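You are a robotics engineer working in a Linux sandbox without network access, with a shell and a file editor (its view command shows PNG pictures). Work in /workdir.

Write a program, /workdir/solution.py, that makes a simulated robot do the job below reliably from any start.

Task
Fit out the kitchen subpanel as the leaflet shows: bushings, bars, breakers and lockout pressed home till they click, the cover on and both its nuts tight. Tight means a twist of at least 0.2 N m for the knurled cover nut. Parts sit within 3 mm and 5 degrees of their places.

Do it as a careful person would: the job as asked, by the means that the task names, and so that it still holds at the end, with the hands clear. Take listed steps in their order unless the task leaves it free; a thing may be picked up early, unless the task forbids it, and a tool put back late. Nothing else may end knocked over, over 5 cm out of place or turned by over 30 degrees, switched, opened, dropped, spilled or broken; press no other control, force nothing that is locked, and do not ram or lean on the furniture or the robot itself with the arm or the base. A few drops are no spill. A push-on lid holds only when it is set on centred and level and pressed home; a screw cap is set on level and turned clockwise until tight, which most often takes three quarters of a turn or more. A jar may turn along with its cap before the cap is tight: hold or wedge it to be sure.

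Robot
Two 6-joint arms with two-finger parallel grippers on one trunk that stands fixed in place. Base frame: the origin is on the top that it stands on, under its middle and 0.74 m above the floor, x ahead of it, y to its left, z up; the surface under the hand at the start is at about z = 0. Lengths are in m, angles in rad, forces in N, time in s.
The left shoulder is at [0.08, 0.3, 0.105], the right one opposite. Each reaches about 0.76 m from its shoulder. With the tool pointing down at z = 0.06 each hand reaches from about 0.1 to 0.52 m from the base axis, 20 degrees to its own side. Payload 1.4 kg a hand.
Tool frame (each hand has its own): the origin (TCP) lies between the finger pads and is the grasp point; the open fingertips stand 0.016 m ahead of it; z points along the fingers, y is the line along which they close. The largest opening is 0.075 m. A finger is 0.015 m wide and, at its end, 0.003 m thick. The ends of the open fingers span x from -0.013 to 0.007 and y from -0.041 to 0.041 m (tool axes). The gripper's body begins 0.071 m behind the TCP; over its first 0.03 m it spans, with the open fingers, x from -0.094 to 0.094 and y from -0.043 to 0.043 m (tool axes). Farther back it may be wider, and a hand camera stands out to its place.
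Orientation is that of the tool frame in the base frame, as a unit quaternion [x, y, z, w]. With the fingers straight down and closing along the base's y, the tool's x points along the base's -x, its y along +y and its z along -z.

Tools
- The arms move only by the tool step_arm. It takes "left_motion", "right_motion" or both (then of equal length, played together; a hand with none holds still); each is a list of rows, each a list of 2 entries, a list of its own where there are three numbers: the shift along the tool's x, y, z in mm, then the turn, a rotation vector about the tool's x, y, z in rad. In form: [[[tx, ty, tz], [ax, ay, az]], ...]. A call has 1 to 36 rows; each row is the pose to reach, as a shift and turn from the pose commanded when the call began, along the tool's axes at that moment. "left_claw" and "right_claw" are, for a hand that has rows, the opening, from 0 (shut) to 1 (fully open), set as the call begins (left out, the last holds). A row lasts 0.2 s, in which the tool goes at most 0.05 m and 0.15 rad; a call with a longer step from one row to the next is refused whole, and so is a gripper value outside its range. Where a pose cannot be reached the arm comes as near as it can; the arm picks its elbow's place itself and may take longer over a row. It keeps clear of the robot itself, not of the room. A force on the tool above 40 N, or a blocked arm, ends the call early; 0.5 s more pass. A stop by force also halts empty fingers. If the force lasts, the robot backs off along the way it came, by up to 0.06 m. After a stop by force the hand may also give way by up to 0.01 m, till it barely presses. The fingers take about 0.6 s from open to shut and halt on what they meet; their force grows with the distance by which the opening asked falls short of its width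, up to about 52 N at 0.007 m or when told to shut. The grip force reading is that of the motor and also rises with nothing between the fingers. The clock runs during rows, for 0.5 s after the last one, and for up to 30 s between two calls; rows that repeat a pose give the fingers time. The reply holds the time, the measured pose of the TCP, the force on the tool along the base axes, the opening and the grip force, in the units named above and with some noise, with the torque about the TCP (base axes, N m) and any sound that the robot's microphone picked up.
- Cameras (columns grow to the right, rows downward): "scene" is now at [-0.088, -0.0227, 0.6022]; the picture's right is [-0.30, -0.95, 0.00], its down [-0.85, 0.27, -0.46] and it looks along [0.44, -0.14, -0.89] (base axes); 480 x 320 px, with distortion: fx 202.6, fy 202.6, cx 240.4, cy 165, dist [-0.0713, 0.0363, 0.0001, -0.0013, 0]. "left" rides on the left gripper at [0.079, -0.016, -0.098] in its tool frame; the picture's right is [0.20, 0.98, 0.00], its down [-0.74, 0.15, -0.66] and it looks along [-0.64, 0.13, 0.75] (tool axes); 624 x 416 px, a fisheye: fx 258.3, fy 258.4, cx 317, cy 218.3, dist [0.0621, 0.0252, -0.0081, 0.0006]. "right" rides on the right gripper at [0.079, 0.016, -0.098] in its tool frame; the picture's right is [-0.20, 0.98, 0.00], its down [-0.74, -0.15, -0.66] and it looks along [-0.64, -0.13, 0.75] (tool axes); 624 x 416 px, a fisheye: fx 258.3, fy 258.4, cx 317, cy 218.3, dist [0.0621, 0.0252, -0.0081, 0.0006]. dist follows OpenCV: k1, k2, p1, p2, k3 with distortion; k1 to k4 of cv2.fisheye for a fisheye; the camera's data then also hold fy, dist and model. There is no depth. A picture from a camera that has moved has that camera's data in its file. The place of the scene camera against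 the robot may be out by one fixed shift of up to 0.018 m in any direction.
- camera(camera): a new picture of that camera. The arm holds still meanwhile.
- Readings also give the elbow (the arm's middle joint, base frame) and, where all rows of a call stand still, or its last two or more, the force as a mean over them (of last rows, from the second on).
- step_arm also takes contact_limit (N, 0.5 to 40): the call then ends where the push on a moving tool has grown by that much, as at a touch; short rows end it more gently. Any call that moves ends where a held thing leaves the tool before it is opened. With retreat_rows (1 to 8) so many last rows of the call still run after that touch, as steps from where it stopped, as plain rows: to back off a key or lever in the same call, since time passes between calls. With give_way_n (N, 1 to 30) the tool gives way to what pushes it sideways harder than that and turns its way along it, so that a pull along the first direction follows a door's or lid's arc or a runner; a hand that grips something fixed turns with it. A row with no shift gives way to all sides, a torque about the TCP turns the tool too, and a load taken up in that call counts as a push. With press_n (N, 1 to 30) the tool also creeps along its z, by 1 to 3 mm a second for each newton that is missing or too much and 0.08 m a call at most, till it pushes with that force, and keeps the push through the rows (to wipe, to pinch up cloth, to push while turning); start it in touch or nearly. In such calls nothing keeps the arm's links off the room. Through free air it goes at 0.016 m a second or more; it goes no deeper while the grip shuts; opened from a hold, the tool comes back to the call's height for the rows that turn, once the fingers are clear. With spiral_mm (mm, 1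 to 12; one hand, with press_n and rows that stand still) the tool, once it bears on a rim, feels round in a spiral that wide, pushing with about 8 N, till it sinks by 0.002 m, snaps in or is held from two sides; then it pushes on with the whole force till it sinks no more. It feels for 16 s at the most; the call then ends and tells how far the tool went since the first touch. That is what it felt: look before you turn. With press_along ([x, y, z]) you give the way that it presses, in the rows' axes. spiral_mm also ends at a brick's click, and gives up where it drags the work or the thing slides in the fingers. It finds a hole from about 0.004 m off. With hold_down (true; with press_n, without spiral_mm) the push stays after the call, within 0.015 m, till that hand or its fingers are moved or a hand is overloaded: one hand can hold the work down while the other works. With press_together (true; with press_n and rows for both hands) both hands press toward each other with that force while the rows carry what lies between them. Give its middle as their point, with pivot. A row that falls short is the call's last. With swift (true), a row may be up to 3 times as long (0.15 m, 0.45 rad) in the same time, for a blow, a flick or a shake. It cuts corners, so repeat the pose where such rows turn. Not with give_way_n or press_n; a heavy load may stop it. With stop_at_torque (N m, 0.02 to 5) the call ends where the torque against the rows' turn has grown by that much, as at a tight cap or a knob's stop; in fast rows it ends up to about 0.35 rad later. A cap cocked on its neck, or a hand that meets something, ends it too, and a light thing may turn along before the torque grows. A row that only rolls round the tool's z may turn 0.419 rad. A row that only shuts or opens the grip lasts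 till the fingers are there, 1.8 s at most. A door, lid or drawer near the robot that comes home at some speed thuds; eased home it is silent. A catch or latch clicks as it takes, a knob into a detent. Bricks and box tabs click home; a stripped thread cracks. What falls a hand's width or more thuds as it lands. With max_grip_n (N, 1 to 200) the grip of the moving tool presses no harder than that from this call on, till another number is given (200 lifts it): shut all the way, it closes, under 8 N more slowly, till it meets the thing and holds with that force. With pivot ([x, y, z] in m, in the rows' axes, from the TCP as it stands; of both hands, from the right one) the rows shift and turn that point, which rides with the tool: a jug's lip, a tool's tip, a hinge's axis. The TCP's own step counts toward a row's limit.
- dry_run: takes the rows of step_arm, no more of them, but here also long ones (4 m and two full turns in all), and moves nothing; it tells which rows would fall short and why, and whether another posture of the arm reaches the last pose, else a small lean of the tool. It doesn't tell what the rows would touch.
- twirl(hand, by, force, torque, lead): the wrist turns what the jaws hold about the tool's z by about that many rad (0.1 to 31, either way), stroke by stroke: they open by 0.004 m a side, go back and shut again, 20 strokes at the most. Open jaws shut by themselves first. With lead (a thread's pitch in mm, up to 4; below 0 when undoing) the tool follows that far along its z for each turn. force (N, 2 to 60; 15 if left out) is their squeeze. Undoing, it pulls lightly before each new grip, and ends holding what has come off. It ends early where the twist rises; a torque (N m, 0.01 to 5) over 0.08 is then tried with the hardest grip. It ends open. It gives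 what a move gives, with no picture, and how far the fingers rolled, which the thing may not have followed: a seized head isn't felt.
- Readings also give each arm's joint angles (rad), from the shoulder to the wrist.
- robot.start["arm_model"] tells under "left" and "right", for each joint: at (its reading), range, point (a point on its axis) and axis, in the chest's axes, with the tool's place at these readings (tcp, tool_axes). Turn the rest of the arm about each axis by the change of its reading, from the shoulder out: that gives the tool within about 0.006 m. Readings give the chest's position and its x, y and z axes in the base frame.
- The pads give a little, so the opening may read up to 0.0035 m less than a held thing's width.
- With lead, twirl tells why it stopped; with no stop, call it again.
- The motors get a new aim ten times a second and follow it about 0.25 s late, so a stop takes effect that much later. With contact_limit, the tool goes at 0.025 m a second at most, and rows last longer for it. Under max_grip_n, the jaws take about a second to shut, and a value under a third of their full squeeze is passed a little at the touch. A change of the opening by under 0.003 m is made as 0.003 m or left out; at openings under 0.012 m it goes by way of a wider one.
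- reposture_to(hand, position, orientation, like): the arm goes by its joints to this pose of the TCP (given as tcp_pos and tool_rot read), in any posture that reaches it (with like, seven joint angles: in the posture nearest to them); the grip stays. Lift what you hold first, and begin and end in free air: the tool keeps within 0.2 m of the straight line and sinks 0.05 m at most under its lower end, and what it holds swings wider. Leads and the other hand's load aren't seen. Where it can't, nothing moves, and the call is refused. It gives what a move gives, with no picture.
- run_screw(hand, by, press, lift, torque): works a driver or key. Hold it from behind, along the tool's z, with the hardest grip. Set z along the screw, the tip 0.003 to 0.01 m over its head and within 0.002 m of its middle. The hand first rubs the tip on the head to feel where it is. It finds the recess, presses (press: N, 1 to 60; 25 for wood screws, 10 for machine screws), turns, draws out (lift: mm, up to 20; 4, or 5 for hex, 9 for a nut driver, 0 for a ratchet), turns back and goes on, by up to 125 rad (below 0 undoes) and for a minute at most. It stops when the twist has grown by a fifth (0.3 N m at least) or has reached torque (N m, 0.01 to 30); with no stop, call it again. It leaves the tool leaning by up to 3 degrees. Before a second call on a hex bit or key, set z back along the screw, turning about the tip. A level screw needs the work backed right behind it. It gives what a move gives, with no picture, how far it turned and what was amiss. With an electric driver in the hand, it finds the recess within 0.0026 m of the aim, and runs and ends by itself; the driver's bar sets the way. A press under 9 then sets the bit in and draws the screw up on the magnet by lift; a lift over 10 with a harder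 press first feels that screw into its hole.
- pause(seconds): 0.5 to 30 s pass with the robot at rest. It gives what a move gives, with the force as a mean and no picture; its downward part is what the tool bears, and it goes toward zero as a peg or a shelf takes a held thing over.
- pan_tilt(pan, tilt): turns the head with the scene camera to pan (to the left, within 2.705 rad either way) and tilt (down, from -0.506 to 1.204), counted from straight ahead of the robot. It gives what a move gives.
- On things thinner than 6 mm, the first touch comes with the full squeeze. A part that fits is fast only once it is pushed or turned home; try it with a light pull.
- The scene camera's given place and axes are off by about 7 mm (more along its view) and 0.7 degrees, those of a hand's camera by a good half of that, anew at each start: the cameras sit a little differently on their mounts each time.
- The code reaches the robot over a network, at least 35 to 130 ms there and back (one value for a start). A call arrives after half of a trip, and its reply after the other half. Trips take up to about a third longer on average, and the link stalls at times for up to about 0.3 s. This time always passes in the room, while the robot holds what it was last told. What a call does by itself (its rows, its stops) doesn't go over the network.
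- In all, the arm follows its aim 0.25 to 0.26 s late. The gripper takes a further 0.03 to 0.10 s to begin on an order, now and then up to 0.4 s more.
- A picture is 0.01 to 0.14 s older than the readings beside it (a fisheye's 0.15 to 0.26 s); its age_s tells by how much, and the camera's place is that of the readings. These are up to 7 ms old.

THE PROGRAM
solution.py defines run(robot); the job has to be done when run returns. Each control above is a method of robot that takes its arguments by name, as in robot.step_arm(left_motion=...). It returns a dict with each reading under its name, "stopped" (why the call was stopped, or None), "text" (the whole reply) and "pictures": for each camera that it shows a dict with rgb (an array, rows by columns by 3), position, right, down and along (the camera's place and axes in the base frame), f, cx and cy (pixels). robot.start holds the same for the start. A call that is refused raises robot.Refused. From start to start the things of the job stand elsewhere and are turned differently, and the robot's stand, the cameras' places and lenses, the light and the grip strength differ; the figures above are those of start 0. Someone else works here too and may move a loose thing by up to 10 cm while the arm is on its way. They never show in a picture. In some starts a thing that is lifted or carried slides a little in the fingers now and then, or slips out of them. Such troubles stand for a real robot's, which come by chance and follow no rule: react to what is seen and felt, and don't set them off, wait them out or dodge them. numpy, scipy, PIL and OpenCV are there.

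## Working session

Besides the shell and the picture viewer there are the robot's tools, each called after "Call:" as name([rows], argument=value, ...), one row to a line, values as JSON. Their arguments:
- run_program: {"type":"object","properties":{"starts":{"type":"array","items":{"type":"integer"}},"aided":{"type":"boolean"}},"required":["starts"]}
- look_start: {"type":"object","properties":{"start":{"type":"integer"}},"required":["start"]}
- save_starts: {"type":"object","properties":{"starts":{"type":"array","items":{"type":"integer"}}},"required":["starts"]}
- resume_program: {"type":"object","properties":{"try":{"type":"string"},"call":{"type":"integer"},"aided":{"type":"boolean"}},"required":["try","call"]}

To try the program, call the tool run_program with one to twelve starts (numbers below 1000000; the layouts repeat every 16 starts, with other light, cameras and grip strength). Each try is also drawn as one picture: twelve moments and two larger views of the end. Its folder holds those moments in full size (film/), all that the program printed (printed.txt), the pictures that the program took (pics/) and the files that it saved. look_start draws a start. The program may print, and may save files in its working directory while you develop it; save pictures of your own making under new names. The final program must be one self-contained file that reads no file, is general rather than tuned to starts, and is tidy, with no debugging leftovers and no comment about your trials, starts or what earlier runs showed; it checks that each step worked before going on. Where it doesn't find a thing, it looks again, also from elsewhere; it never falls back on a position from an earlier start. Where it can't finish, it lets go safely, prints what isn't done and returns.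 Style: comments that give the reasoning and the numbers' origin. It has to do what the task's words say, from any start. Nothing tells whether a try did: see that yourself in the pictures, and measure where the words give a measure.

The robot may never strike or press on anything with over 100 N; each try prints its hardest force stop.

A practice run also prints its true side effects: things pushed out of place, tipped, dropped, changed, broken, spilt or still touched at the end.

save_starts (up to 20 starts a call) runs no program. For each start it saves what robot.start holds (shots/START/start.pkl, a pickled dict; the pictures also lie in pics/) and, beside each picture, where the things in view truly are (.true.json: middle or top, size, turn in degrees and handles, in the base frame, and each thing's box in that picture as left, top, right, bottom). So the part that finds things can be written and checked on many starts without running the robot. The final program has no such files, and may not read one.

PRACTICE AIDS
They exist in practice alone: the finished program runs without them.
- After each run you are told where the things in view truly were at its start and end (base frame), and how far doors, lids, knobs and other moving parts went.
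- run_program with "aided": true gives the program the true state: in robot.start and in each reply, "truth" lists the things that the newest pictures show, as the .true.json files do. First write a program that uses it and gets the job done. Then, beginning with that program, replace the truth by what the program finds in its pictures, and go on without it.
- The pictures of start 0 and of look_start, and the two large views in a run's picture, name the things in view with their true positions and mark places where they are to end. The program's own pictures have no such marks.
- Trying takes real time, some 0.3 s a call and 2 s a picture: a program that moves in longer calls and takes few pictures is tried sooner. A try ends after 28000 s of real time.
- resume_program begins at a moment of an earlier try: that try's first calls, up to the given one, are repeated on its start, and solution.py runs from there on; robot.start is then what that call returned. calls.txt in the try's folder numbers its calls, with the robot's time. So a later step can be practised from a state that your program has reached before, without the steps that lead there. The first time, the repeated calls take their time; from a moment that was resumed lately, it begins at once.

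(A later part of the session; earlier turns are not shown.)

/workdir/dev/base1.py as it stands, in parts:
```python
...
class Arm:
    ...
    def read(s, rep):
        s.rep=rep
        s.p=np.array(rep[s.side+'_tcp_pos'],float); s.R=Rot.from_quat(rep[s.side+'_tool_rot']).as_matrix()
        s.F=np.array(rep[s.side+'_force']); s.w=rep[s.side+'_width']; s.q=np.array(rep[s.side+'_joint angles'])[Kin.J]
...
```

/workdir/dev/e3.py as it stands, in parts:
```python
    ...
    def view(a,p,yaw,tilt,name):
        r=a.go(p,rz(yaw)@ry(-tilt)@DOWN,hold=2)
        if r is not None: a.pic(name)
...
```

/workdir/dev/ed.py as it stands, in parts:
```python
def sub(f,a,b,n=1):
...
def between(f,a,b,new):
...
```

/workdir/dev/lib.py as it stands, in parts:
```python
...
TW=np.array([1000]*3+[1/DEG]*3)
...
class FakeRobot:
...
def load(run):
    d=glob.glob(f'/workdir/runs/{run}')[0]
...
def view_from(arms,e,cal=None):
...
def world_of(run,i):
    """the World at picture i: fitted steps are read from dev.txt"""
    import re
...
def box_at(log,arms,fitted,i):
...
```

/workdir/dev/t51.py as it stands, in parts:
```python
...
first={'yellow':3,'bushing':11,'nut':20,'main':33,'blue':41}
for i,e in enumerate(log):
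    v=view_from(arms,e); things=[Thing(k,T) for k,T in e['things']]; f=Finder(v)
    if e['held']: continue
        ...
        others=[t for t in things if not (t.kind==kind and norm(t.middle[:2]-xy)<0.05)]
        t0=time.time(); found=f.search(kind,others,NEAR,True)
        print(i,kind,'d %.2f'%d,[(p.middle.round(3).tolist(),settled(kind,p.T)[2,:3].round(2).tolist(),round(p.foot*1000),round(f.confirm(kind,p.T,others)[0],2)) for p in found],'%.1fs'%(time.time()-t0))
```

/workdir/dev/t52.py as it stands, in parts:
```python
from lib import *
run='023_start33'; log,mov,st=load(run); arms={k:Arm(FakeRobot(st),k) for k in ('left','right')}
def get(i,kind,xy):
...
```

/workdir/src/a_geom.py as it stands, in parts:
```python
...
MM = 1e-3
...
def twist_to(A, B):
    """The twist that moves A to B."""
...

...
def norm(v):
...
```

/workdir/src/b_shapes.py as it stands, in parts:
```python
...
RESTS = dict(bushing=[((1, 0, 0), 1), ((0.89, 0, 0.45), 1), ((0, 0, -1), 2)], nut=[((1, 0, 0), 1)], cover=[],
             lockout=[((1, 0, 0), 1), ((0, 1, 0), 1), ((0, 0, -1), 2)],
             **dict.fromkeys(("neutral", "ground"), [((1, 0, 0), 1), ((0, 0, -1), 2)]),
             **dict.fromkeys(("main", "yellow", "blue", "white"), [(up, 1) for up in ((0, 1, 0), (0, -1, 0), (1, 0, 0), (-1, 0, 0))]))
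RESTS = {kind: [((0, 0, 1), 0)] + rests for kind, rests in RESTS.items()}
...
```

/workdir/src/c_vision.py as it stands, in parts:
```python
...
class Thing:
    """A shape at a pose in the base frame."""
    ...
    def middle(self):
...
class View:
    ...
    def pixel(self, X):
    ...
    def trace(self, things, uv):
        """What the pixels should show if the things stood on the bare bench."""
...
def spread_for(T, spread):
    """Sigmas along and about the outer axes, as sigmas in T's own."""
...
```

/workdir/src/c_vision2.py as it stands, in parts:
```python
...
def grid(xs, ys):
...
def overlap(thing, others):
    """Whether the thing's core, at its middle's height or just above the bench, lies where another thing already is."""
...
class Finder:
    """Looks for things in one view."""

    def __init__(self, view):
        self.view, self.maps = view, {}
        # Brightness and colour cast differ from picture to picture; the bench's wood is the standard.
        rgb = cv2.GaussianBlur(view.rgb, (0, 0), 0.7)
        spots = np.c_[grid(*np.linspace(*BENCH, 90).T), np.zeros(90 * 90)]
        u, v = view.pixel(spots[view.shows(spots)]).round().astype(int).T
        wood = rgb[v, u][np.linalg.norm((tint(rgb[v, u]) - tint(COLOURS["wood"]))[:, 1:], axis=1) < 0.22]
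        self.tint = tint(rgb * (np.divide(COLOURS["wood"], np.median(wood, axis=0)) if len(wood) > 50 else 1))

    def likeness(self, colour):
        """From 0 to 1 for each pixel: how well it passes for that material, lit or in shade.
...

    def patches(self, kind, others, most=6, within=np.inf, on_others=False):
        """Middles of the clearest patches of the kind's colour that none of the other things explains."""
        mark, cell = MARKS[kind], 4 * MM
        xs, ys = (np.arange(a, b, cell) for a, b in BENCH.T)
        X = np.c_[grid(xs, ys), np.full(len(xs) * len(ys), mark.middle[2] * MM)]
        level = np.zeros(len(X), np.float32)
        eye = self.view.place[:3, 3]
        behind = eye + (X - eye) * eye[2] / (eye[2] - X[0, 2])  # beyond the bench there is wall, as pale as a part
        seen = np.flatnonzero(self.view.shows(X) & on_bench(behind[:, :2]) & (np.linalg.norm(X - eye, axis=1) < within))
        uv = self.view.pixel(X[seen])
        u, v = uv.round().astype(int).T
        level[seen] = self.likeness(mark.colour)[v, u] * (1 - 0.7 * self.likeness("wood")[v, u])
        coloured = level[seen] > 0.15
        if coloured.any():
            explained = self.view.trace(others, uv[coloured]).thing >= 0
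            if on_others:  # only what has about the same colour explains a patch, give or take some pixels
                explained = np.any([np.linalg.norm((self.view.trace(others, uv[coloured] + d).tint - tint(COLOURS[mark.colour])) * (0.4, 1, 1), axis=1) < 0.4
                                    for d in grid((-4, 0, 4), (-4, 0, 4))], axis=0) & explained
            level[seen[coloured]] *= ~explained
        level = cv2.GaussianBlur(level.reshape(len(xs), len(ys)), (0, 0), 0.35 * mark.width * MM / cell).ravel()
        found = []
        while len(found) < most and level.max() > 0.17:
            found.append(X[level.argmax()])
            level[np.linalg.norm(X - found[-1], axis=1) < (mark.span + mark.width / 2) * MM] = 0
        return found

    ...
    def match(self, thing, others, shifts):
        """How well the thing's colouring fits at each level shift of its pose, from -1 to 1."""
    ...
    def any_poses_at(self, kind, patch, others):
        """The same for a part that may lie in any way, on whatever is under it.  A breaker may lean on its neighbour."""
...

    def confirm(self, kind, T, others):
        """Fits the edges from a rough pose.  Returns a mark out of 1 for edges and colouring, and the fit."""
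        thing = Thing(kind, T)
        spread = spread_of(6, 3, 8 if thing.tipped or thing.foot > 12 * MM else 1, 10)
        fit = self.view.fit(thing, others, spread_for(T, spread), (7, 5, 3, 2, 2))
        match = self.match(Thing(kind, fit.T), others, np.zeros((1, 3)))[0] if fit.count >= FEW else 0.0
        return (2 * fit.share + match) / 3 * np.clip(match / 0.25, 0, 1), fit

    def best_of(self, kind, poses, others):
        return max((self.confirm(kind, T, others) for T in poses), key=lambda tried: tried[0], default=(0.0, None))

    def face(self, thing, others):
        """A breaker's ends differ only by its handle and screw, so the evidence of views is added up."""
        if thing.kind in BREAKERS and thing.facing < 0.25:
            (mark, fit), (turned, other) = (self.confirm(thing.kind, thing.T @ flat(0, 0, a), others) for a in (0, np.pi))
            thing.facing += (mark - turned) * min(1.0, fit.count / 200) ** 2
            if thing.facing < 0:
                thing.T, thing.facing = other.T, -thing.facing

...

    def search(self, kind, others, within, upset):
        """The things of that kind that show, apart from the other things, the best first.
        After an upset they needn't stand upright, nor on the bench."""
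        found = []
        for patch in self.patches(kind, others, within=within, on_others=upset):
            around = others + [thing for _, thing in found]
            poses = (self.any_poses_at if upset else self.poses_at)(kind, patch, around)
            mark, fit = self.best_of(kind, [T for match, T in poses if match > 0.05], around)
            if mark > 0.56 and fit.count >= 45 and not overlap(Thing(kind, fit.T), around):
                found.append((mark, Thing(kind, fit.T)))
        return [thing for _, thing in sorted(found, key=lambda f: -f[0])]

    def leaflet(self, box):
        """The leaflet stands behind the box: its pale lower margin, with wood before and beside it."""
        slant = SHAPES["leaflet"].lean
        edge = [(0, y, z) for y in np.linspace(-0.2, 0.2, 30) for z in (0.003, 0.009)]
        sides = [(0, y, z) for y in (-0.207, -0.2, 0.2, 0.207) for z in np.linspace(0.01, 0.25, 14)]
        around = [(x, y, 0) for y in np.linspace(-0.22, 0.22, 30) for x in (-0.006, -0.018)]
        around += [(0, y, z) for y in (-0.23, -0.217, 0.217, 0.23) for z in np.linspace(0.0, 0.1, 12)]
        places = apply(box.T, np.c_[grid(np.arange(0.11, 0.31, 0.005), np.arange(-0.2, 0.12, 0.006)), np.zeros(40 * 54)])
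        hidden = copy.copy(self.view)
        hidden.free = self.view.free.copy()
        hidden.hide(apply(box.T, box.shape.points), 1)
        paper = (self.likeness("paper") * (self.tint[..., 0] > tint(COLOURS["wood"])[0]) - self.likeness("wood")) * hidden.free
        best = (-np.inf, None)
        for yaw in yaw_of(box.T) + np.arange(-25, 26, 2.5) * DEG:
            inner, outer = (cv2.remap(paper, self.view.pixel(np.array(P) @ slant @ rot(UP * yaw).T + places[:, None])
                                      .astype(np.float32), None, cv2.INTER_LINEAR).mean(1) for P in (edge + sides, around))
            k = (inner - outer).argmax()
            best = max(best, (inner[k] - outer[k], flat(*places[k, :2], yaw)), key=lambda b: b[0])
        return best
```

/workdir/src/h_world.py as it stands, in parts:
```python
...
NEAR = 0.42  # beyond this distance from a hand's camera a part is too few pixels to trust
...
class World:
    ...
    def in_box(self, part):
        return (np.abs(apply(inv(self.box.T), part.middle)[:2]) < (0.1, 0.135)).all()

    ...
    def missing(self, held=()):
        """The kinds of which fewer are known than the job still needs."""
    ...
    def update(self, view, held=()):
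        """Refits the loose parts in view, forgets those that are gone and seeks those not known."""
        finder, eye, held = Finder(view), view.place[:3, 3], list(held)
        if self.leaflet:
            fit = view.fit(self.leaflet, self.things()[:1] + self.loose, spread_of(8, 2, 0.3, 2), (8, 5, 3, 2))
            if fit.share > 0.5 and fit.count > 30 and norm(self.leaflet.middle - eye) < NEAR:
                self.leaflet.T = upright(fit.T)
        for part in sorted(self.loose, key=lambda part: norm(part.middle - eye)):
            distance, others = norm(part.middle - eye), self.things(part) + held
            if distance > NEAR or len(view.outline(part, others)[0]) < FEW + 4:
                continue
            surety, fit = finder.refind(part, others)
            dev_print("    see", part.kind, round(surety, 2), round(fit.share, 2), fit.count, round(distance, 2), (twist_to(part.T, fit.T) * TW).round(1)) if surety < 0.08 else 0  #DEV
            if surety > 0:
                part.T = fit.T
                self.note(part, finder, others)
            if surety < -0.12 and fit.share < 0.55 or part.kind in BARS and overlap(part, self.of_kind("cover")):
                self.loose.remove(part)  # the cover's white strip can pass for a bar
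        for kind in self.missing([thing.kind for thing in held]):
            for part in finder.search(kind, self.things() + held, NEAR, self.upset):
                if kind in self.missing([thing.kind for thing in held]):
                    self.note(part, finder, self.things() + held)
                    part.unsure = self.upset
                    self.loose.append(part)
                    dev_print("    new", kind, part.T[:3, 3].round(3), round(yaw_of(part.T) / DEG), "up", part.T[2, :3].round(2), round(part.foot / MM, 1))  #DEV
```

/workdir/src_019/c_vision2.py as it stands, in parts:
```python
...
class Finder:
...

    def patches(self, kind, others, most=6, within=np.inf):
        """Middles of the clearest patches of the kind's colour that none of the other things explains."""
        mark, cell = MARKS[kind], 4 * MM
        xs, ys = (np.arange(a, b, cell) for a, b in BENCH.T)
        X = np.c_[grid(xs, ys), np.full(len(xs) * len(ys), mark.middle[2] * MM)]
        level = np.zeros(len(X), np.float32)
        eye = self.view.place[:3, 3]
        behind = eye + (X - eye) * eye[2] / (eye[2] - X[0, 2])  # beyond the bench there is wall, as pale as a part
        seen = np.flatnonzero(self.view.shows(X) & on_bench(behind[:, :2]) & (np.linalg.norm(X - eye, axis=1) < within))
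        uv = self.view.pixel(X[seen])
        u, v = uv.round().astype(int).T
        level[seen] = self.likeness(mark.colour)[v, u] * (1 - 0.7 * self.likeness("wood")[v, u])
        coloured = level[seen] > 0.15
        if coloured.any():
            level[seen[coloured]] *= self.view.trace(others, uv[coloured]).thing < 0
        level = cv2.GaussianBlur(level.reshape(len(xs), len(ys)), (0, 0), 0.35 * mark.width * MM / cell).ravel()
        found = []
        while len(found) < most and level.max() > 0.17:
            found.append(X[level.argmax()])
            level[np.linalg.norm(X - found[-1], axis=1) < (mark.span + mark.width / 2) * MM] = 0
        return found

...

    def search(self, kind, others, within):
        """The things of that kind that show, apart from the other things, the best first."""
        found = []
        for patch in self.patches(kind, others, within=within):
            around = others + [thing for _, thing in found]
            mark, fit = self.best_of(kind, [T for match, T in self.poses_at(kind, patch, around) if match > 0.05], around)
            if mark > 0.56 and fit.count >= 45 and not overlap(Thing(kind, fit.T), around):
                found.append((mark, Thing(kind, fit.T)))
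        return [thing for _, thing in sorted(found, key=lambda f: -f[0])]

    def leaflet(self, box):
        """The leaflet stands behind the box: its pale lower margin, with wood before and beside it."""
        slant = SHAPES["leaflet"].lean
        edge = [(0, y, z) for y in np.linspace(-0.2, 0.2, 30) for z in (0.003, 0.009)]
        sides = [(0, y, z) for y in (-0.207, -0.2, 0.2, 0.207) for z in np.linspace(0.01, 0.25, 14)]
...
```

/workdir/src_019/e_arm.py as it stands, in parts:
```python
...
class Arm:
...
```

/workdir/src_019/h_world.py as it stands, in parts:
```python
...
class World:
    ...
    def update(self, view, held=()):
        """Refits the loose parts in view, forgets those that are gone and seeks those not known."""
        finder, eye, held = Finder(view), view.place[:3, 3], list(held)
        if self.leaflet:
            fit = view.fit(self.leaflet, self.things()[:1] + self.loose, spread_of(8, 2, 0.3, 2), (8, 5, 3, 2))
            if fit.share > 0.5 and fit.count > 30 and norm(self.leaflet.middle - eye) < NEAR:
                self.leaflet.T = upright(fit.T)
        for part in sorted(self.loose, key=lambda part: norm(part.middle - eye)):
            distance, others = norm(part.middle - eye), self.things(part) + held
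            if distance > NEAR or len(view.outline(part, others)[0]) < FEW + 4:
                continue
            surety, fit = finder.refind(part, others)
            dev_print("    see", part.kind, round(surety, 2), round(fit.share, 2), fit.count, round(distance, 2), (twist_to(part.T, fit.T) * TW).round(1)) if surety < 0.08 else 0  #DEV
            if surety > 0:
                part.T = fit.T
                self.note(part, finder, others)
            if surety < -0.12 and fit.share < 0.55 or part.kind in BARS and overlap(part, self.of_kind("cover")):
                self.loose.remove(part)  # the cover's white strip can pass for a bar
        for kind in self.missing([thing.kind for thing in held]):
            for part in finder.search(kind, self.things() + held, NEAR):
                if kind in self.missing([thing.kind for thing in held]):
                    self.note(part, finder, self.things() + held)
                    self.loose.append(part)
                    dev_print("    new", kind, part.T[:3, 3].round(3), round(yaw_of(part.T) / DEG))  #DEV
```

View /workdir/tmp/a.png

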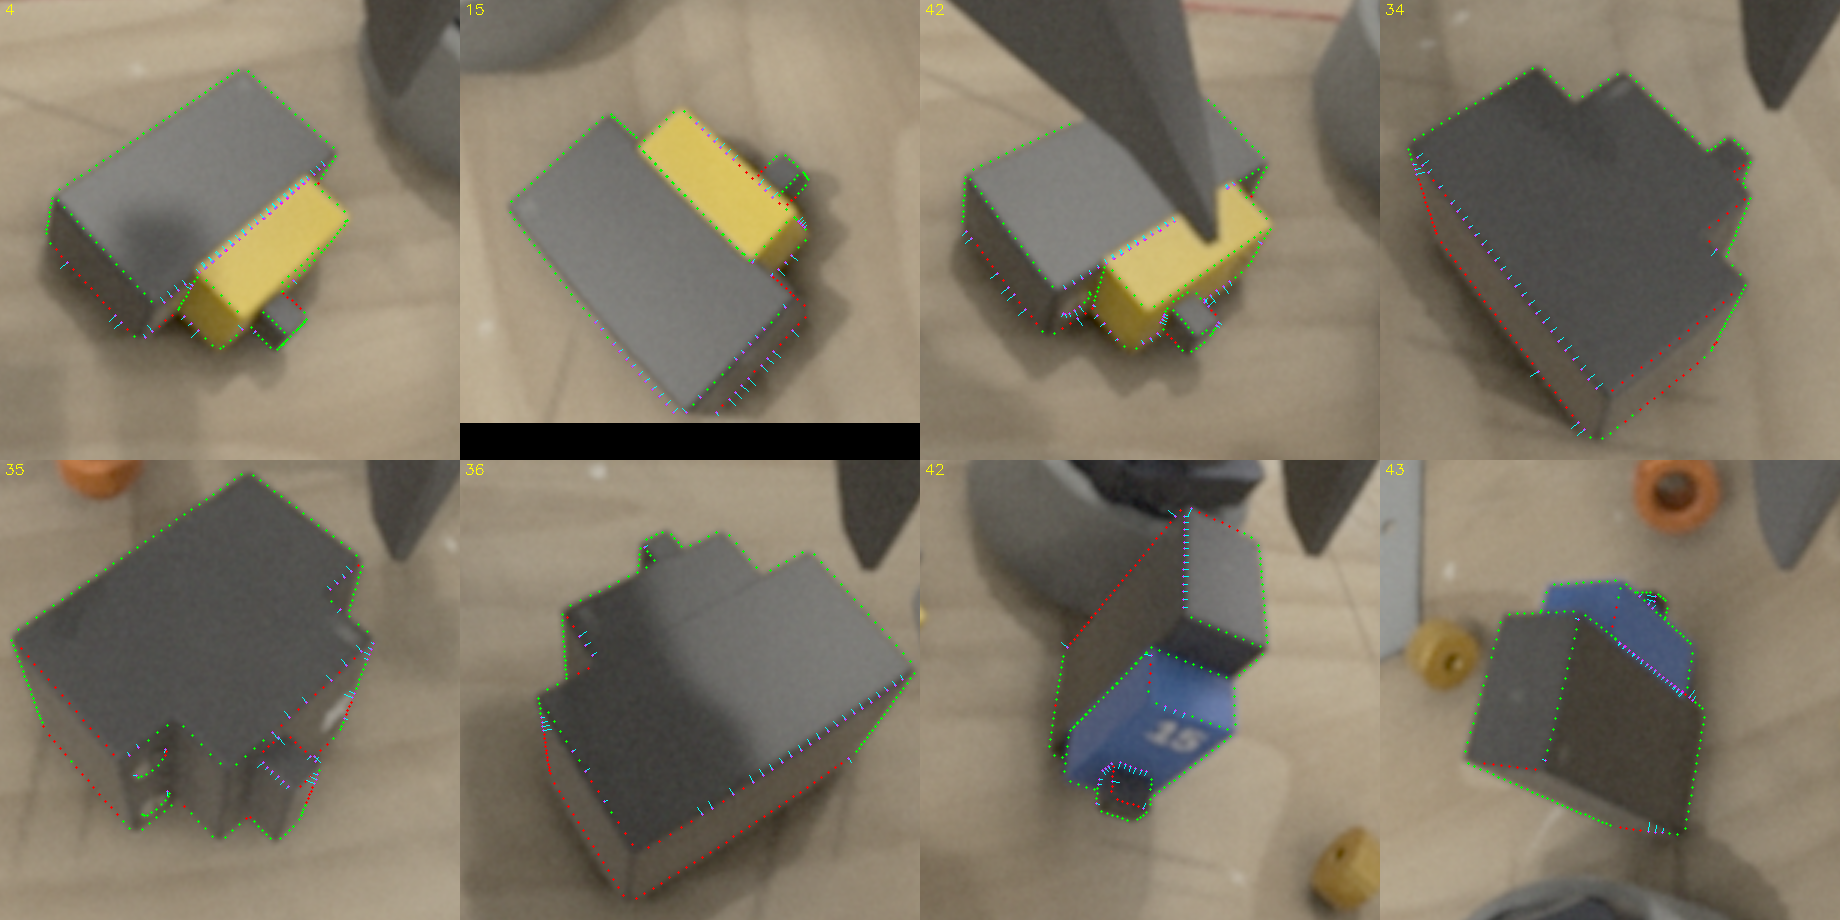

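```bash
cd /workdir/dev && python - <<'E'
from ed import *
sub('c_vision2.py','''    """Looks for things in one view."""

    def __init__(self, view):
        self.view, self.maps = view, {}
''','''    """Looks for things in one view.  After an upset they needn't stand upright, nor on the bench."""

    def __init__(self, view, upset=False):
        self.view, self.upset, self.maps = view, upset, {}
''',1)
sub('c_vision2.py','''            off = ((light - np.clip(light, darkest, level + 0.3)) / 0.12) ** 2 \\
''','''            brightest = level + (0.75 if colour == "black" and self.upset else 0.3)  # a fallen breaker's side mirrors the lamps
            off = ((light - np.clip(light, darkest, brightest)) / 0.12) ** 2 \\
''',1)
sub('c_vision2.py','within=np.inf, on_others=False):','within=np.inf):',1)
sub('c_vision2.py','            if on_others:  #','            if self.upset:  #',1)
between('c_vision2.py','    def search(self, kind','    def leaflet(','''    def search(self, kind, others, within):
        """The things of that kind that show, apart from the other things, the best first."""
        found = []
        for patch in self.patches(kind, others, within=within):
            things = [thing for _, thing in found]
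            if self.view.trace(things, self.view.pixel(patch[None]) + grid((-3, 3), (-3, 3))).thing.max() >= 0:
                continue
            poses = (self.any_poses_at if self.upset else self.poses_at)(kind, patch, others + things)
            mark, fit = self.best_of(kind, [T for match, T in poses if match > 0.05], others + things)
            if mark > 0.56 and fit.count >= 45 and not overlap(Thing(kind, fit.T), others + things):
                found.append((mark, Thing(kind, fit.T)))
        return [thing for _, thing in sorted(found, key=lambda f: -f[0])]

''')
sub('h_world.py','finder, eye, held = Finder(view), view','finder, eye, held = Finder(view, self.upset), view',1)
sub('h_world.py','self.things() + held, NEAR, self.upset):','self.things() + held, NEAR):',1)
E
sed -n '/def search/,/def leaflet/p' ../src/c_vision2.py | tail -4; cat ed.py
sed -i 's/f=Finder(v)/f=Finder(v,True)/; s/NEAR,True)/NEAR)/' t51.py; python t51.py | cut -c1-150
```

```text
                found.append((mark, Thing(kind, fit.T)))
        return [thing for _, thing in sorted(found, key=lambda f: -f[0])]

    def leaflet(self, box):
def sub(f,a,b,n=1):
    f='/workdir/src/'+f; s=open(f).read(); assert s.count(a)>=1,(f,a); assert n==0 or s.count(a)==n,(f,a,s.count(a)); open(f,'w').write(s.replace(a,b))
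def between(f,a,b,new):
    f='/workdir/src/'+f; s=open(f).read(); assert s.count(a)==1,(f,a,s.count(a)); i=s.index(a); j=s.index(b,i+1) if b else len(s); open(f,'w').write(s[:i]+new+s[j:])
4 yellow d 0.22 [([0.057, -0.121, 0.015], [0.0, 1.0, 0.0], 1, np.float64(0.64))] 0.9s
5 yellow d 0.22 [([0.056, -0.123, 0.013], [-0.0, 1.0, 0.0], -2, np.float64(0.81))] 0.9s
12 bushing d 0.20 [([0.181, -0.08, 0.012], [0.89, 0.0, 0.45], -2, np.float64(0.88))] 0.8s
13 bushing d 0.20 [([0.18, -0.08, 0.014], [0.98, -0.0, 0.21], -1, np.float64(0.9))] 0.7s
14 yellow d 0.22 [([0.057, -0.122, 0.016], [-0.0, 1.0, 0.0], 1, np.float64(0.7))] 0.9s
14 bushing d 0.20 [([0.181, -0.082, 0.011], [0.89, 0.0, 0.45], -2, np.float64(0.88))] 0.7s
15 yellow d 0.24 [([0.057, -0.124, 0.016], [-0.0, 1.0, -0.0], 1, np.float64(0.67))] 0.9s
15 bushing d 0.26 [([0.183, -0.077, 0.008], [0.89, -0.0, 0.45], -6, np.float64(0.88))] 1.1s
21 bushing d 0.21 [([0.179, -0.082, 0.008], [0.89, 0.0, 0.45], -5, np.float64(0.9))] 0.5s
21 nut d 0.22 [([0.168, 0.027, 0.012], [1.0, 0.0, 0.0], -1, np.float64(0.91))] 0.4s
26 yellow d 0.30 [([0.056, -0.125, 0.005], [-0.0, 1.0, 0.0], -10, np.float64(0.8))] 1.0s
26 bushing d 0.30 [([0.181, -0.084, 0.004], [0.89, 0.0, 0.45], -9, np.float64(0.87))] 0.3s
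26 nut d 0.25 [([0.167, 0.029, 0.012], [1.0, -0.0, 0.0], -1, np.float64(0.94))] 0.5s
27 bushing d 0.25 [([0.179, -0.081, 0.011], [1.0, -0.0, -0.0], -5, np.float64(0.79))] 1.3s
34 main d 0.22 [([0.077, -0.481, 0.029], [-0.0, 1.0, -0.0], 0, np.float64(0.59))] 2.0s
35 main d 0.21 [] 4.5s
36 main d 0.21 [([0.077, -0.48, 0.029], [-0.0, 1.0, 0.0], 1, np.float64(0.58))] 2.1s
42 yellow d 0.22 [([0.056, -0.121, 0.014], [-0.0, 1.0, 0.0], 0, np.float64(0.53))] 3.1s
42 bushing d 0.21 [([0.18, -0.075, 0.009], [0.89, -0.0, 0.45], -4, np.float64(0.77))] 0.9s
42 nut d 0.28 [([0.17, 0.035, 0.013], [1.0, 0.0, -0.0], 0, np.float64(0.92))] 0.4s
42 blue d 0.24 [([0.102, -0.039, 0.041], [1.0, -0.0, 0.0], 3, np.float64(0.61))] 0.9s
43 yellow d 0.21 [([0.057, -0.123, 0.012], [-0.0, 1.0, 0.0], -5, np.float64(0.71))] 1.9s
43 bushing d 0.27 [([0.182, -0.078, 0.011], [0.89, 0.0, 0.45], -3, np.float64(0.9))] 0.5s
43 nut d 0.30 [([0.172, 0.032, 0.013], [1.0, -0.0, 0.0], 0, np.float64(0.92))] 0.4s
43 blue d 0.24 [([0.105, -0.039, 0.038], [1.0, 0.0, 0.0], 0, np.float64(0.64))] 1.1s
44 yellow d 0.24 [([0.057, -0.122, 0.014], [-0.0, 1.0, 0.0], 0, np.float64(0.71))] 1.9s
44 bushing d 0.29 [([0.184, -0.074, 0.008], [0.89, -0.0, 0.45], -6, np.float64(0.81))] 0.3s
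44 nut d 0.37 [([0.171, 0.034, 0.012], [1.0, -0.0, 0.0], 0, np.float64(0.93))] 0.3s
44 blue d 0.30 [([0.104, -0.036, 0.037], [1.0, -0.0, 0.0], -1, np.float64(0.68))] 1.1s
```

```bash
cd /workdir/dev && cat > t53.py <<'E'
from lib import *
run='023_start33'; log,mov,st=load(run); arms={k:Arm(FakeRobot(st),k) for k in ('left','right')}
def get(i,kind,xy):
    e=log[i]; v=view_from(arms,e); things=[Thing(k,T) for k,T in e['things']]
    return v,Finder(v,True),[t for t in things if not (t.kind==kind and norm(t.middle[:2]-xy)<0.05)]
xy=(0.074,-0.478)
v,f,o=get(34,'main',xy); T0=f.search('main',o,NEAR)[0].T
v,f,o=get(35,'main',xy); print(f.confirm('main',T0,o)[0], f.match(Thing('main',f.confirm('main',T0,o)[1].T),o,np.zeros((1,3))))
for p in f.patches('main',o,within=NEAR):
    print(p)
    for s,T in f.any_poses_at('main',p,o):
        m,fit=f.confirm('main',T,o); print('  ',round(s,2),T[2,:3].round(2),(twist_to(T0,T)*TW).round(),round(m,2),round(fit.share,2),(twist_to(T0,fit.T)*TW).round())
E
python t53.py
```

```text
0.634882064313549 [0.53]
[ 0.092 -0.48   0.04 ]
   0.61 [0. 0. 1.] [  12.  -28.   22.  -12. -118. -123.] 0.34 0.23 [  13.  -29.   23.   -1. -124. -129.]
   0.59 [0. 0. 1.] [  7. -28.  19. -59.  80.  84.] 0.31 0.2 [  8. -26.  20. -59.  79.  83.]
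   0.58 [-0.  1.  0.] [ 8. -1. -7.  2. -0.  1.] 0.46 0.37 [ 4. -2. -6.  5.  2. -1.]
   0.56 [-0.  1.  0.] [-19.  -2.  29.   1. 120.   3.] 0.32 0.21 [-18.  -4.  28.   1. 118.   6.]
   0.58 [-0. -1.  0.] [  -5.   -1.   -9.  -37.    3. -175.] 0.32 0.21 [ -1.  -1. -11.  29.  -9. 169.]
   0.55 [-0. -1.  0.] [  12.   -0.   -9.   19.    4. -178.] 0.34 0.25 [  5.  -2.  -9.  -6.  -2. 171.]
   0.58 [1. 0. 0.] [   1.    8.   53. -122. -124.    4.] 0.4 0.33 [   0.    4.   56. -126. -119.   -2.]
   0.56 [1. 0. 0.] [  17.    9.   48. -108. -111.   27.] 0.29 0.17 [  17.    7.   49. -109. -109.   30.]
   0.56 [-1.  0.  0.] [   6.    8.   57.  120. -117.  -21.] 0.35 0.24 [   5.    9.   56.  126. -113.  -12.]
   0.55 [-1.  0.  0.] [-24.   9.  39. -85.  86. -54.] 0.33 0.21 [-22.   4.  39. -92.  83. -54.]
   0.58 [-0.    0.48  0.88] [  8. -15.   6. -59.  -0.   1.] 0.33 0.22 [  6. -11.   6. -58.   1.   0.]
   0.53 [-0.    0.48  0.88] [ -8. -16.  22. -45.  84.  53.] 0.28 0.2 [ -6. -17.  21. -40.  81.  59.]
   0.49 [-0.    0.72  0.7 ] [-13.  -9.  24. -29. 101.  44.] 0.31 0.22 [-12. -10.  24. -29.  95.  49.]
   0.48 [-0.    0.72  0.7 ] [ 12.  -8.   1. -41. -23.  -9.] 0.23 0.12 [  4.  -5.  -3. -36.  -8. -15.]
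   0.49 [-0.    0.89  0.45] [-15.  -5.  34. -14. 128.  34.] 0.26 0.14 [-18.  -6.  33.  -9. 130.  32.]
   0.48 [-0.    0.89  0.45] [ 18.  -3.  -6. -24. -35.  -8.] 0.21 0.12 [ 15.  -3.  -2. -29. -37. -10.]
   0.61 [-0.   -0.48  0.88] [   3.  -15.    3.    1.  -88. -156.] 0.37 0.28 [   2.  -10.    6.    3.  -86. -155.]
   0.51 [-0.   -0.48  0.88] [   3.  -15.    3.  -29.  -81. -143.] 0.33 0.21 [   3.  -19.   -2.  -34.  -81. -142.]
   0.52 [-0.   -0.72  0.7 ] [  6.  -8.  -1. -17.  62. 164.] 0.27 0.17 [  2.  -4.   2. -14.  64. 162.]
   0.52 [-0.   -0.72  0.7 ] [ -13.   -9.   24. -112.  -32.  -82.] 0.27 0.15 [ -11.  -11.   24. -104.  -33.  -82.]
   0.5 [-0.   -0.89  0.45] [ -20.   -5.   29. -125.  -21.  -91.] 0.31 0.17 [ -18.   -9.   28. -120.  -21.  -93.]
   0.49 [-0.   -0.89  0.45] [   5.   -4.   -2.    0.  -38. -175.] 0.35 0.24 [   7.  -12.    1.    3.  -44. -170.]
[ 0.184 -0.252  0.04 ]
   0.82 [0. 0. 1.] [-177.  -22. -180.  -58.  -81.  -83.] 0.45 0.41 [-171.  -23. -177.  -62.  -75.  -78.]
   0.77 [0. 0. 1.] [-180.  -23. -174.  -82.   36.   39.] 0.43 0.43 [-173.  -25. -171.  -75.   56.   59.]
   0.82 [-0.  1.  0.] [-206.    3. -179.    1.  108.    3.] 0.38 0.27 [-201.    1. -175.   -4.  107.    2.]
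   0.79 [-0.  1.  0.] [-200.    4. -203.    2.   60.    2.] 0.39 0.3 [-199.    0. -195.   -6.   67.    2.]
   0.81 [-0. -1.  0.] [-206.    3. -179. -132.    1. -119.] 0.37 0.26 [-203.    2. -176. -126.   -2. -119.]
   0.77 [-0. -1.  0.] [-203.    3. -171. -154.    1.  -89.] 0.38 0.33 [-195.   -0. -163. -145.  -16.  -90.]
   0.81 [1. 0. 0.] [-198.   14. -141.  104.  103.   42.] 0.35 0.3 [-195.   11. -138.  104.   90.   71.]
   0.8 [1. 0. 0.] [-203.   15. -170.   53.   50.   81.] 0.41 0.43 [-200.   12. -165.   60.   48.   88.]
   0.78 [-1.  0.  0.] [-200.   14. -164.  -68.   70.  -67.] 0.46 0.44 [-192.   12. -155.  -58.   50.  -61.]
   0.78 [-1.  0.  0.] [-198.   14. -141. -102.  102.  -37.] 0.35 0.27 [-191.   12. -138. -112.   94.  -41.]
   0.79 [-0.    0.48  0.88] [-161.  -11. -151.  -39.  -95.  -58.] 0.47 0.49 [-161.  -14. -146.  -43.  -91.  -59.]
   0.78 [-0.    0.48  0.88] [-186.  -11. -158.  -56.   42.   27.] 0.39 0.38 [-186.   -9. -160.  -57.   47.   21.]
   0.82 [-0.    0.72  0.7 ] [-148.   -4. -160.  -31.  -90.  -38.] 0.42 0.37 [-142.   -5. -162.  -25.  -90.  -32.]
   0.77 [-0.    0.72  0.7 ] [-192.   -5. -159.  -32.   90.   39.] 0.42 0.44 [-187.   -8. -158.  -32.   88.   36.]
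   0.8 [-0.    0.89  0.45] [-148.    0. -153.  -14. -117.  -30.] 0.44 0.42 [-140.   -1. -155.  -18. -102.  -20.]
   0.78 [-0.    0.89  0.45] [-195.    0. -166.  -23.   58.   16.] 0.49 0.6 [-197.   -3. -161.  -14.   67.   22.]
   0.83 [-0.   -0.48  0.88] [-182.  -11. -154.  -75.  -61. -106.] 0.39 0.4 [-175.  -13. -154.  -74.  -62. -102.]
   0.76 [-0.   -0.48  0.88] [-182.  -11. -159.  -91.  -49.  -84.] 0.36 0.26 [-183.  -11. -159.  -90.  -42.  -84.]
   0.84 [-0.   -0.72  0.7 ] [-190.   -5. -157.  -95.  -42. -107.] 0.38 0.32 [-185.  -10. -156.  -92.  -38. -100.]
   0.82 [-0.   -0.72  0.7 ] [-148.   -4. -160. -105.   36.   96.] 0.46 0.43 [-142.   -5. -162. -108.   30.  102.]
   0.83 [-0.   -0.89  0.45] [-146.    0. -147. -126.   19.   92.] 0.55 0.57 [-144.    1. -149. -132.    4.   97.]
   0.8 [-0.   -0.89  0.45] [-196.    0. -171. -105.  -27. -118.] 0.4 0.37 [-195.   -1. -169. -108.  -26. -121.]
[ 0.072 -0.428  0.04 ]
   0.32 [-0.  1.  0.] [  11.   -2.   36.    2. -144.   -3.] 0.11 0.14 [  13.   -1.   35.    1. -143.   -3.]
   0.29 [-0.  1.  0.] [  23.   -1.   22.    2. -108.   -2.] 0.31 0.29 [  25.   -2.   25.    2. -107.   -1.]
   0.33 [-0. -1.  0.] [   4.   -2.   41. -174.   -2.   37.] 0.17 0.11 [   8.   -0.   43. -173.   -5.   39.]
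   0.32 [-0. -1.  0.] [  17.   -2.   31. -163.   -3.   72.] 0.28 0.23 [ 20.  -0.  36. 164.  -4. -67.]
   0.46 [1. 0. 0.] [  -4.    8.   53. -116. -118.   16.] 0.21 0.12 [  -5.    7.   53. -118. -121.   10.]
   0.38 [1. 0. 0.] [-101.    8.   40.  111.  111.   32.] 0.09 0.04 [-100.    8.   39.  111.  113.   39.]
   0.43 [-1.  0.  0.] [  -4.    8.   53.  120. -117.  -21.] 0.14 0.08 [  -5.    8.   52.  124. -119.  -18.]
   0.34 [-1.  0.  0.] [-104.    8.   30. -102.  102.  -37.] 0.04 0.02 [-105.    8.   31. -101.  100.  -34.]
   0.41 [-0.    0.72  0.7 ] [   0.  -10.   34.  -11. -144.  -62.] 0.28 0.22 [   8.   -9.   35.   -3. -140.  -53.]
   0.3 [-0.    0.72  0.7 ] [  10.   -9.   27.  -20. -123.  -52.] 0.17 0.13 [   9.   -7.   31.  -12. -128.  -51.]
   0.47 [-0.    0.89  0.45] [   4.   -5.   38.   -6. -151.  -39.] 0.25 0.19 [   5.   -5.   39.   -4. -152.  -40.]
   0.37 [-0.    0.89  0.45] [  10.   -5.   40.  -12. -128.  -33.] 0.19 0.13 [  14.   -6.   37.    1. -127.  -34.]
   0.39 [-0.   -0.72  0.7 ] [   0.  -10.   34. -131.   10.   29.] 0.27 0.24 [   7.   -8.   37. -137.    7.   38.]
   0.29 [-0.   -0.72  0.7 ] [   7.  -10.   32. -124.   21.   56.] 0.28 0.21 [  12.  -11.   37. -131.   10.   48.]
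   0.47 [-0.   -0.89  0.45] [   4.   -5.   38. -148.    6.   32.] 0.27 0.2 [   6.   -6.   39. -146.    5.   32.]
   0.34 [-0.   -0.89  0.45] [  13.   -5.   35. -140.   13.   63.] 0.18 0.09 [  13.   -5.   36. -138.    9.   57.]
[ 0.14  -0.508  0.04 ]
   0.39 [0. 0. 1.] [  14.  -27.    2.    1. -124. -129.] 0.31 0.25 [  11.  -27.    6.   -2. -123. -128.]
   0.38 [0. 0. 1.] [  24.  -27.    8.  -23. -111. -116.] 0.18 0.08 [  24.  -27.   11.  -20. -113. -117.]
   0.36 [-0. -1.  0.] [  -6.   -2.   22. -162.    0.  -72.] 0.28 0.18 [-14.   2.  28. 161.   0.  81.]
   0.48 [1. 0. 0.] [ -7.   9.  35. 104. 103.  42.] 0.24 0.14 [-8.  9. 37. 93. 96. 46.]
   0.48 [-1.  0.  0.] [  -7.    9.   35. -102.  102.  -37.] 0.21 0.13 [ -6.   8.  36. -97.  91. -50.]
   0.48 [-0.    0.48  0.88] [ -3. -15.  20. -36. 105.  66.] 0.2 0.08 [ -1. -16.  19. -36. 107.  69.]
   0.42 [-0.    0.48  0.88] [ 11. -14.  -4. -58.  21.  14.] 0.25 0.12 [  6. -18.  -4. -61.  19.   5.]
   0.51 [-0.    0.72  0.7 ] [ -7. -10.  29. -22. 123.  53.] 0.31 0.19 [-13. -12.  23.  -8. 118.  60.]
   0.45 [-0.    0.72  0.7 ] [ -3. -10.  33. -13. 144.  62.] 0.17 0.11 [ -2. -10.  33. -21. 138.  72.]
   0.41 [-0.    0.89  0.45] [  12.   -5.   40.    1. -174.  -45.] 0.28 0.21 [  12.   -6.   41.    1. -170.  -39.]
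   0.37 [-0.    0.89  0.45] [  3.  -5.  40.  -8. 151.  40.] 0.19 0.09 [  1.  -9.  41.  -1. 152.  32.]
   0.47 [-0.   -0.48  0.88] [  -3.  -15.   20. -104.  -36.  -61.] 0.23 0.12 [  -2.  -16.   20. -106.  -38.  -56.]
   0.44 [-0.   -0.48  0.88] [  19.  -15.   23. -112.   20.   38.] 0.2 0.1 [  18.  -19.   26. -121.   21.   34.]
   0.49 [-0.   -0.72  0.7 ] [  -6.  -10.   27. -118.  -27.  -69.] 0.23 0.13 [  -8.   -8.   23. -112.  -28.  -78.]
   0.4 [-0.   -0.72  0.7 ] [  -5.   -9.   25. -128.  -17.  -42.] 0.21 0.16 [  -8.   -5.   23. -123.   -5.  -32.]
   0.41 [-0.   -0.89  0.45] [   5.   -5.   39. -150.   -5.  -16.] 0.21 0.12 [   5.   -9.   43. -155.   -7.  -16.]
   0.37 [-0.   -0.89  0.45] [  -9.   -5.   33. -144.  -11.  -47.] 0.24 0.12 [ -10.   -6.   36. -151.  -17.  -54.]
```

```bash
cd /workdir/dev && python - <<'E'
from ed import *
sub('c_vision2.py','''    def confirm(self, kind, T, others):
''','''    def confirm(self, kind, T, others, reaches=(7, 5, 3, 2, 2)):
''',1)
sub('c_vision2.py','spread_for(T, spread), (7, 5, 3, 2, 2))','spread_for(T, spread), reaches)',1)
between('c_vision2.py','    def best_of(','    def face(','''    def best_of(self, kind, poses, others):
        """The best of several rough poses.  Shadows mislead the rough pose of a fallen part, so the best three get a wider try."""
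        tried = sorted((self.confirm(kind, T, others) for T in poses), key=lambda t: -t[0])
        tried += [self.confirm(kind, fit.T, others, (14, 10, 7, 5, 3, 2, 2)) for mark, fit in tried[:3] if self.upset and mark > 0.35]
        return max(tried, key=lambda t: t[0], default=(0.0, None))

''')
E
python t51.py | grep -v bushing | cut -c1-150
cat > t54.py <<'E'
from lib import *
# false positives after an upset
run=sys.argv[1]; log,arms,fitted=world_of(run,0); n=0
for i in range(int(sys.argv[2]),len(log),int(sys.argv[3])):
    e=log[i]; v=view_from(arms,e); w=box_at(log,arms,fitted,i); things=[w.box]+[Thing(k,T) for k,T in e['things'][1:]]
    if e['held']: things.append(Thing(e['held'][0],e['T']@e['held'][1]))
    f=Finder(v,True); t0=time.time(); out=[]
    for kind in RESTS:
        for p in f.search(kind,things,NEAR):
            m,fit=f.confirm(kind,p.T,things); out.append((kind,p.middle.round(3).tolist(),p.T[2,:3].round(1).tolist(),round(p.foot*1000),round(float(m),2),fit.count))
    print(i,e['name'],'%.0fs'%(time.time()-t0),out,flush=True)
E
(python t54.py 019_start47 22 5 > ../tmp/fp47.txt &  python t54.py 019_start34 22 5 > ../tmp/fp34.txt; wait); cut -c1-260 ../tmp/fp47.txt ../tmp/fp34.txt
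```

```text
4 yellow d 0.22 [([0.057, -0.121, 0.015], [0.0, 1.0, 0.0], 2, np.float64(0.65))] 1.1s
5 yellow d 0.22 [([0.056, -0.122, 0.012], [-0.0, 1.0, -0.0], -3, np.float64(0.81))] 1.2s
14 yellow d 0.22 [([0.057, -0.122, 0.016], [-0.0, 1.0, 0.0], 1, np.float64(0.7))] 1.2s
15 yellow d 0.24 [([0.057, -0.124, 0.016], [-0.0, 1.0, -0.0], 1, np.float64(0.67))] 1.2s
21 nut d 0.22 [([0.168, 0.028, 0.011], [1.0, -0.0, 0.0], -2, np.float64(0.91))] 0.6s
26 yellow d 0.30 [([0.056, -0.127, 0.003], [-0.0, 1.0, 0.0], -11, np.float64(0.8))] 1.2s
26 nut d 0.25 [([0.167, 0.029, 0.012], [1.0, -0.0, 0.0], -1, np.float64(0.94))] 0.6s
34 main d 0.22 [([0.07, -0.492, 0.026], [0.24, 0.84, 0.49], -21, np.float64(0.61))] 2.6s
35 main d 0.21 [([0.079, -0.482, 0.029], [-0.0, 1.0, 0.0], 1, np.float64(0.64))] 5.4s
36 main d 0.21 [([0.077, -0.48, 0.029], [-0.0, 1.0, 0.0], 1, np.float64(0.58))] 2.6s
42 yellow d 0.22 [([0.056, -0.121, 0.014], [-0.0, 1.0, 0.0], 0, np.float64(0.53))] 3.8s
42 nut d 0.28 [([0.17, 0.035, 0.013], [1.0, 0.0, -0.0], 0, np.float64(0.92))] 0.5s
42 blue d 0.24 [([0.102, -0.039, 0.041], [1.0, -0.0, 0.0], 3, np.float64(0.61))] 1.2s
43 yellow d 0.21 [([0.057, -0.123, 0.012], [-0.0, 1.0, 0.0], -5, np.float64(0.71))] 2.3s
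43 nut d 0.30 [([0.172, 0.032, 0.012], [1.0, -0.0, 0.0], -1, np.float64(0.92))] 0.5s
43 blue d 0.24 [([0.105, -0.039, 0.038], [1.0, 0.0, 0.0], 0, np.float64(0.64))] 1.4s
44 yellow d 0.24 [([0.057, -0.122, 0.014], [-0.0, 1.0, 0.0], 1, np.float64(0.72))] 2.4s
44 nut d 0.37 [([0.171, 0.034, 0.012], [1.0, -0.0, 0.0], 0, np.float64(0.93))] 0.4s
44 blue d 0.30 [([0.104, -0.036, 0.037], [1.0, -0.0, 0.0], -1, np.float64(0.68))] 1.4s
22 pick 1s []
27 pick 3s []
32 pick 2s []
37 pick 8s [('neutral', [0.282, 0.254, 0.007], [1.0, 0.0, -0.1], 0, 0.0, 25)]
42 press 3s []
47 pick 3s []
52 align 8s [('neutral', [0.458, -0.18, 0.054], [0.9, 0.2, -0.4], 38, 0.0, 19), ('main', [0.048, -0.039, 0.037], [0.1, -1.0, 0.0], 6, 0.61, 136)]
57 align 6s [('bushing', [0.392, -0.185, 0.034], [0.9, 0.0, 0.4], 20, 0.45, 35)]
62 align 10s []
67 align 10s []
72 align 9s []
77 align 8s []
82 align 6s []
87 align 4s []
92 pick 4s []
97 pick 3s []
102 pick 3s []
107 rake 12s [('neutral', [0.409, -0.127, 0.077], [1.0, 0.0, -0.2], 69, 0.68, 85)]
112 pick 8s []
117 pick 3s []
122 pick 2s []
22 pick 1s []
27 pick 3s []
32 pick 2s []
37 pick 6s []
42 press 20s [('neutral', [0.437, -0.128, 0.048], [1.0, 0.0, 0.0], 40, 0.58, 39)]
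47 press 13s []
52 pick 2s []
57 pick 6s [('neutral', [0.422, -0.29, 0.051], [1.0, -0.0, -0.2], 43, 0.69, 67)]
62 pick 3s []
67 pick 13s []
72 pick 4s []
77 pick 3s []
82 pick 8s []
87 pick 2s []
92 pick 3s []
97 pick 8s [('neutral', [0.422, -0.099, 0.077], [0.9, -0.1, -0.5], 64, 0.65, 80)]
102 pick 10s [('neutral', [0.419, -0.106, 0.083], [1.0, 0.0, 0.0], 76, 0.73, 131)]
107 pick 5s []
112 pick 4s []
117 survey 8s [('nut', [0.204, -0.005, 0.012], [1.0, -0.0, 0.0], -1, 0.91, 64)]
122 survey 5s []
127 survey 0s []
132 survey 5s [('nut', [0.201, -0.002, 0.014], [1.0, 0.0, -0.0], 2, 0.87, 62), ('neutral', [0.244, -0.266, 0.005], [0.8, -0.3, -0.4], -16, 0.89, 74), ('white', [0.52, -0.068, 0.024], [-0.4, -0.9, 0.4], -12, 0.61, 71)]
137 survey 2s []
142 recover 4s [('nut', [0.204, -0.005, 0.014], [1.0, -0.0, 0.0], 1, 0.84, 59)]
147 survey 4s []
152 survey 4s [('nut', [0.203, -0.006, 0.014], [1.0, -0.0, 0.0], 1, 0.93, 64)]
157 recover 5s [('neutral', [0.709, 0.471, 0.009], [0.2, 0.1, -1.0], -6, 0.53, 73)]
162 survey 11s []
167 survey 1s []
172 survey 6s [('nut', [0.203, -0.006, 0.014], [1.0, -0.0, -0.0], 1, 0.87, 59)]
177 survey 2s []
182 survey 6s [('nut', [0.202, -0.005, 0.011], [1.0, -0.0, 0.0], -1, 0.94, 64)]
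187 survey 7s []
192 survey 5s []
197 survey 14s []
202 survey 3s [('nut', [0.203, -0.005, 0.013], [1.0, -0.0, 0.0], 0, 0.83, 45)]
207 survey 1s []
212 recover 6s []
```

```bash
cd /workdir/dev && python - <<'E'
from ed import *
between('c_vision2.py','    def best_of(','    def face(','''    def best_of(self, kind, poses, others):
        """The best of several rough poses.  Shadows mislead the rough pose of a fallen part, so the best three get a wider try."""
        tried = sorted(((self.confirm(kind, T, others), T) for T in poses), key=lambda t: -t[0][0])
        wider = [self.confirm(kind, T, others, (14, 10, 7, 5, 3, 2, 2)) for (mark, _), T in tried[:3] if self.upset and mark > 0.35]
        return max([first for first, _ in tried] + wider, key=lambda t: t[0], default=(0.0, None))

''')
sub('h_world.py','< (0.1, 0.135)).all()','< (0.09, 0.125)).all()',1)
sub('h_world.py','''                if kind in self.missing([thing.kind for thing in held]):
''','''                if kind in self.missing([thing.kind for thing in held]) and (abs(part.foot) < 12 * MM or self.in_box(part)):
''',1)
E
python t51.py | grep main | cut -c1-150
cd ..; python - <<'E'
import glob,pickle,numpy as np
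for d in sorted(glob.glob('runs/0[01]*')):
    try: mov=pickle.load(open(d+'/mov.pkl','rb'))
    except Exception: continue
    lines=open(d+'/dev.txt').read().split('\n') if glob.glob(d+'/dev.txt') else []
    for i,m in enumerate(mov):
        s=m['rep'].get('stopped') or ''
        if 'left the tool' in s:
            g=max(j for j in range(i) if mov[j]['args'].get('max_grip_n')==200 or j==0)
            stp=[l for l in lines if '=====' in l and int(l.split(' m')[1].split(']')[0])<=i]
            print(d[5:],stp[-1].split('=====')[1][:12] if stp else '',m['side'],m['tag'],'moves since grip',i-g,'t %.0f dt %.1f'%(m['rep']['time'],m['rep']['time']-mov[g]['rep']['time']),'rise',((m['T'][:3,3]-mov[g]['T'][:3,3])*1000).round(),s[:16],m['args'])
E
```

```text
34 main d 0.22 [([0.077, -0.481, 0.029], [-0.0, 1.0, -0.0], 0, np.float64(0.59))] 2.7s
35 main d 0.21 [([0.079, -0.482, 0.029], [-0.0, 1.0, 0.0], 1, np.float64(0.63))] 5.6s
36 main d 0.21 [([0.077, -0.48, 0.029], [-0.0, 1.0, 0.0], 1, np.float64(0.58))] 2.7s
010_start7  11 yellow c right align moves since grip 253 t 546 dt 542.2 rise [ 208. -961.   -7.] stopped in row 6 {'right_motion': 25}
010_start9  6 main cpu  right align moves since grip 175 t 430 dt 425.9 rise [ 223. -843.  -12.] stopped in row 7 {'right_motion': 26}
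012_start7  right  moves since grip 61 t 940 dt 173.4 rise [18.  6. -4.] stopped in row 3 {'right_motion': 3}
012_start7  right  moves since grip 8 t 958 dt 9.5 rise [10. 13. -0.] stopped in row 3 {'right_motion': 3}
017_start31  14 nut cpu  right pick moves since grip 1 t 909 dt 2.3 rise [ 0. -0. 67.] stopped in row 6 {'right_motion': 6}
019_start33  6 main cpu  right pick moves since grip 1 t 451 dt 2.3 rise [-1. -0. 62.] stopped in row 6 {'right_motion': 7}
019_start33  11 yellow c right pick moves since grip 1 t 699 dt 2.2 rise [-4.  5. 67.] stopped in row 6 {'right_motion': 6}
019_start34  15 nut cpu  right align moves since grip 2 t 1075 dt 5.2 rise [-33. -89. 128.] stopped in row 9 {'right_motion': 31}
019_start36  12 blue cpu right pick moves since grip 1 t 753 dt 2.3 rise [ 1. -2. 76.] stopped in row 6 {'right_motion': 6}
```

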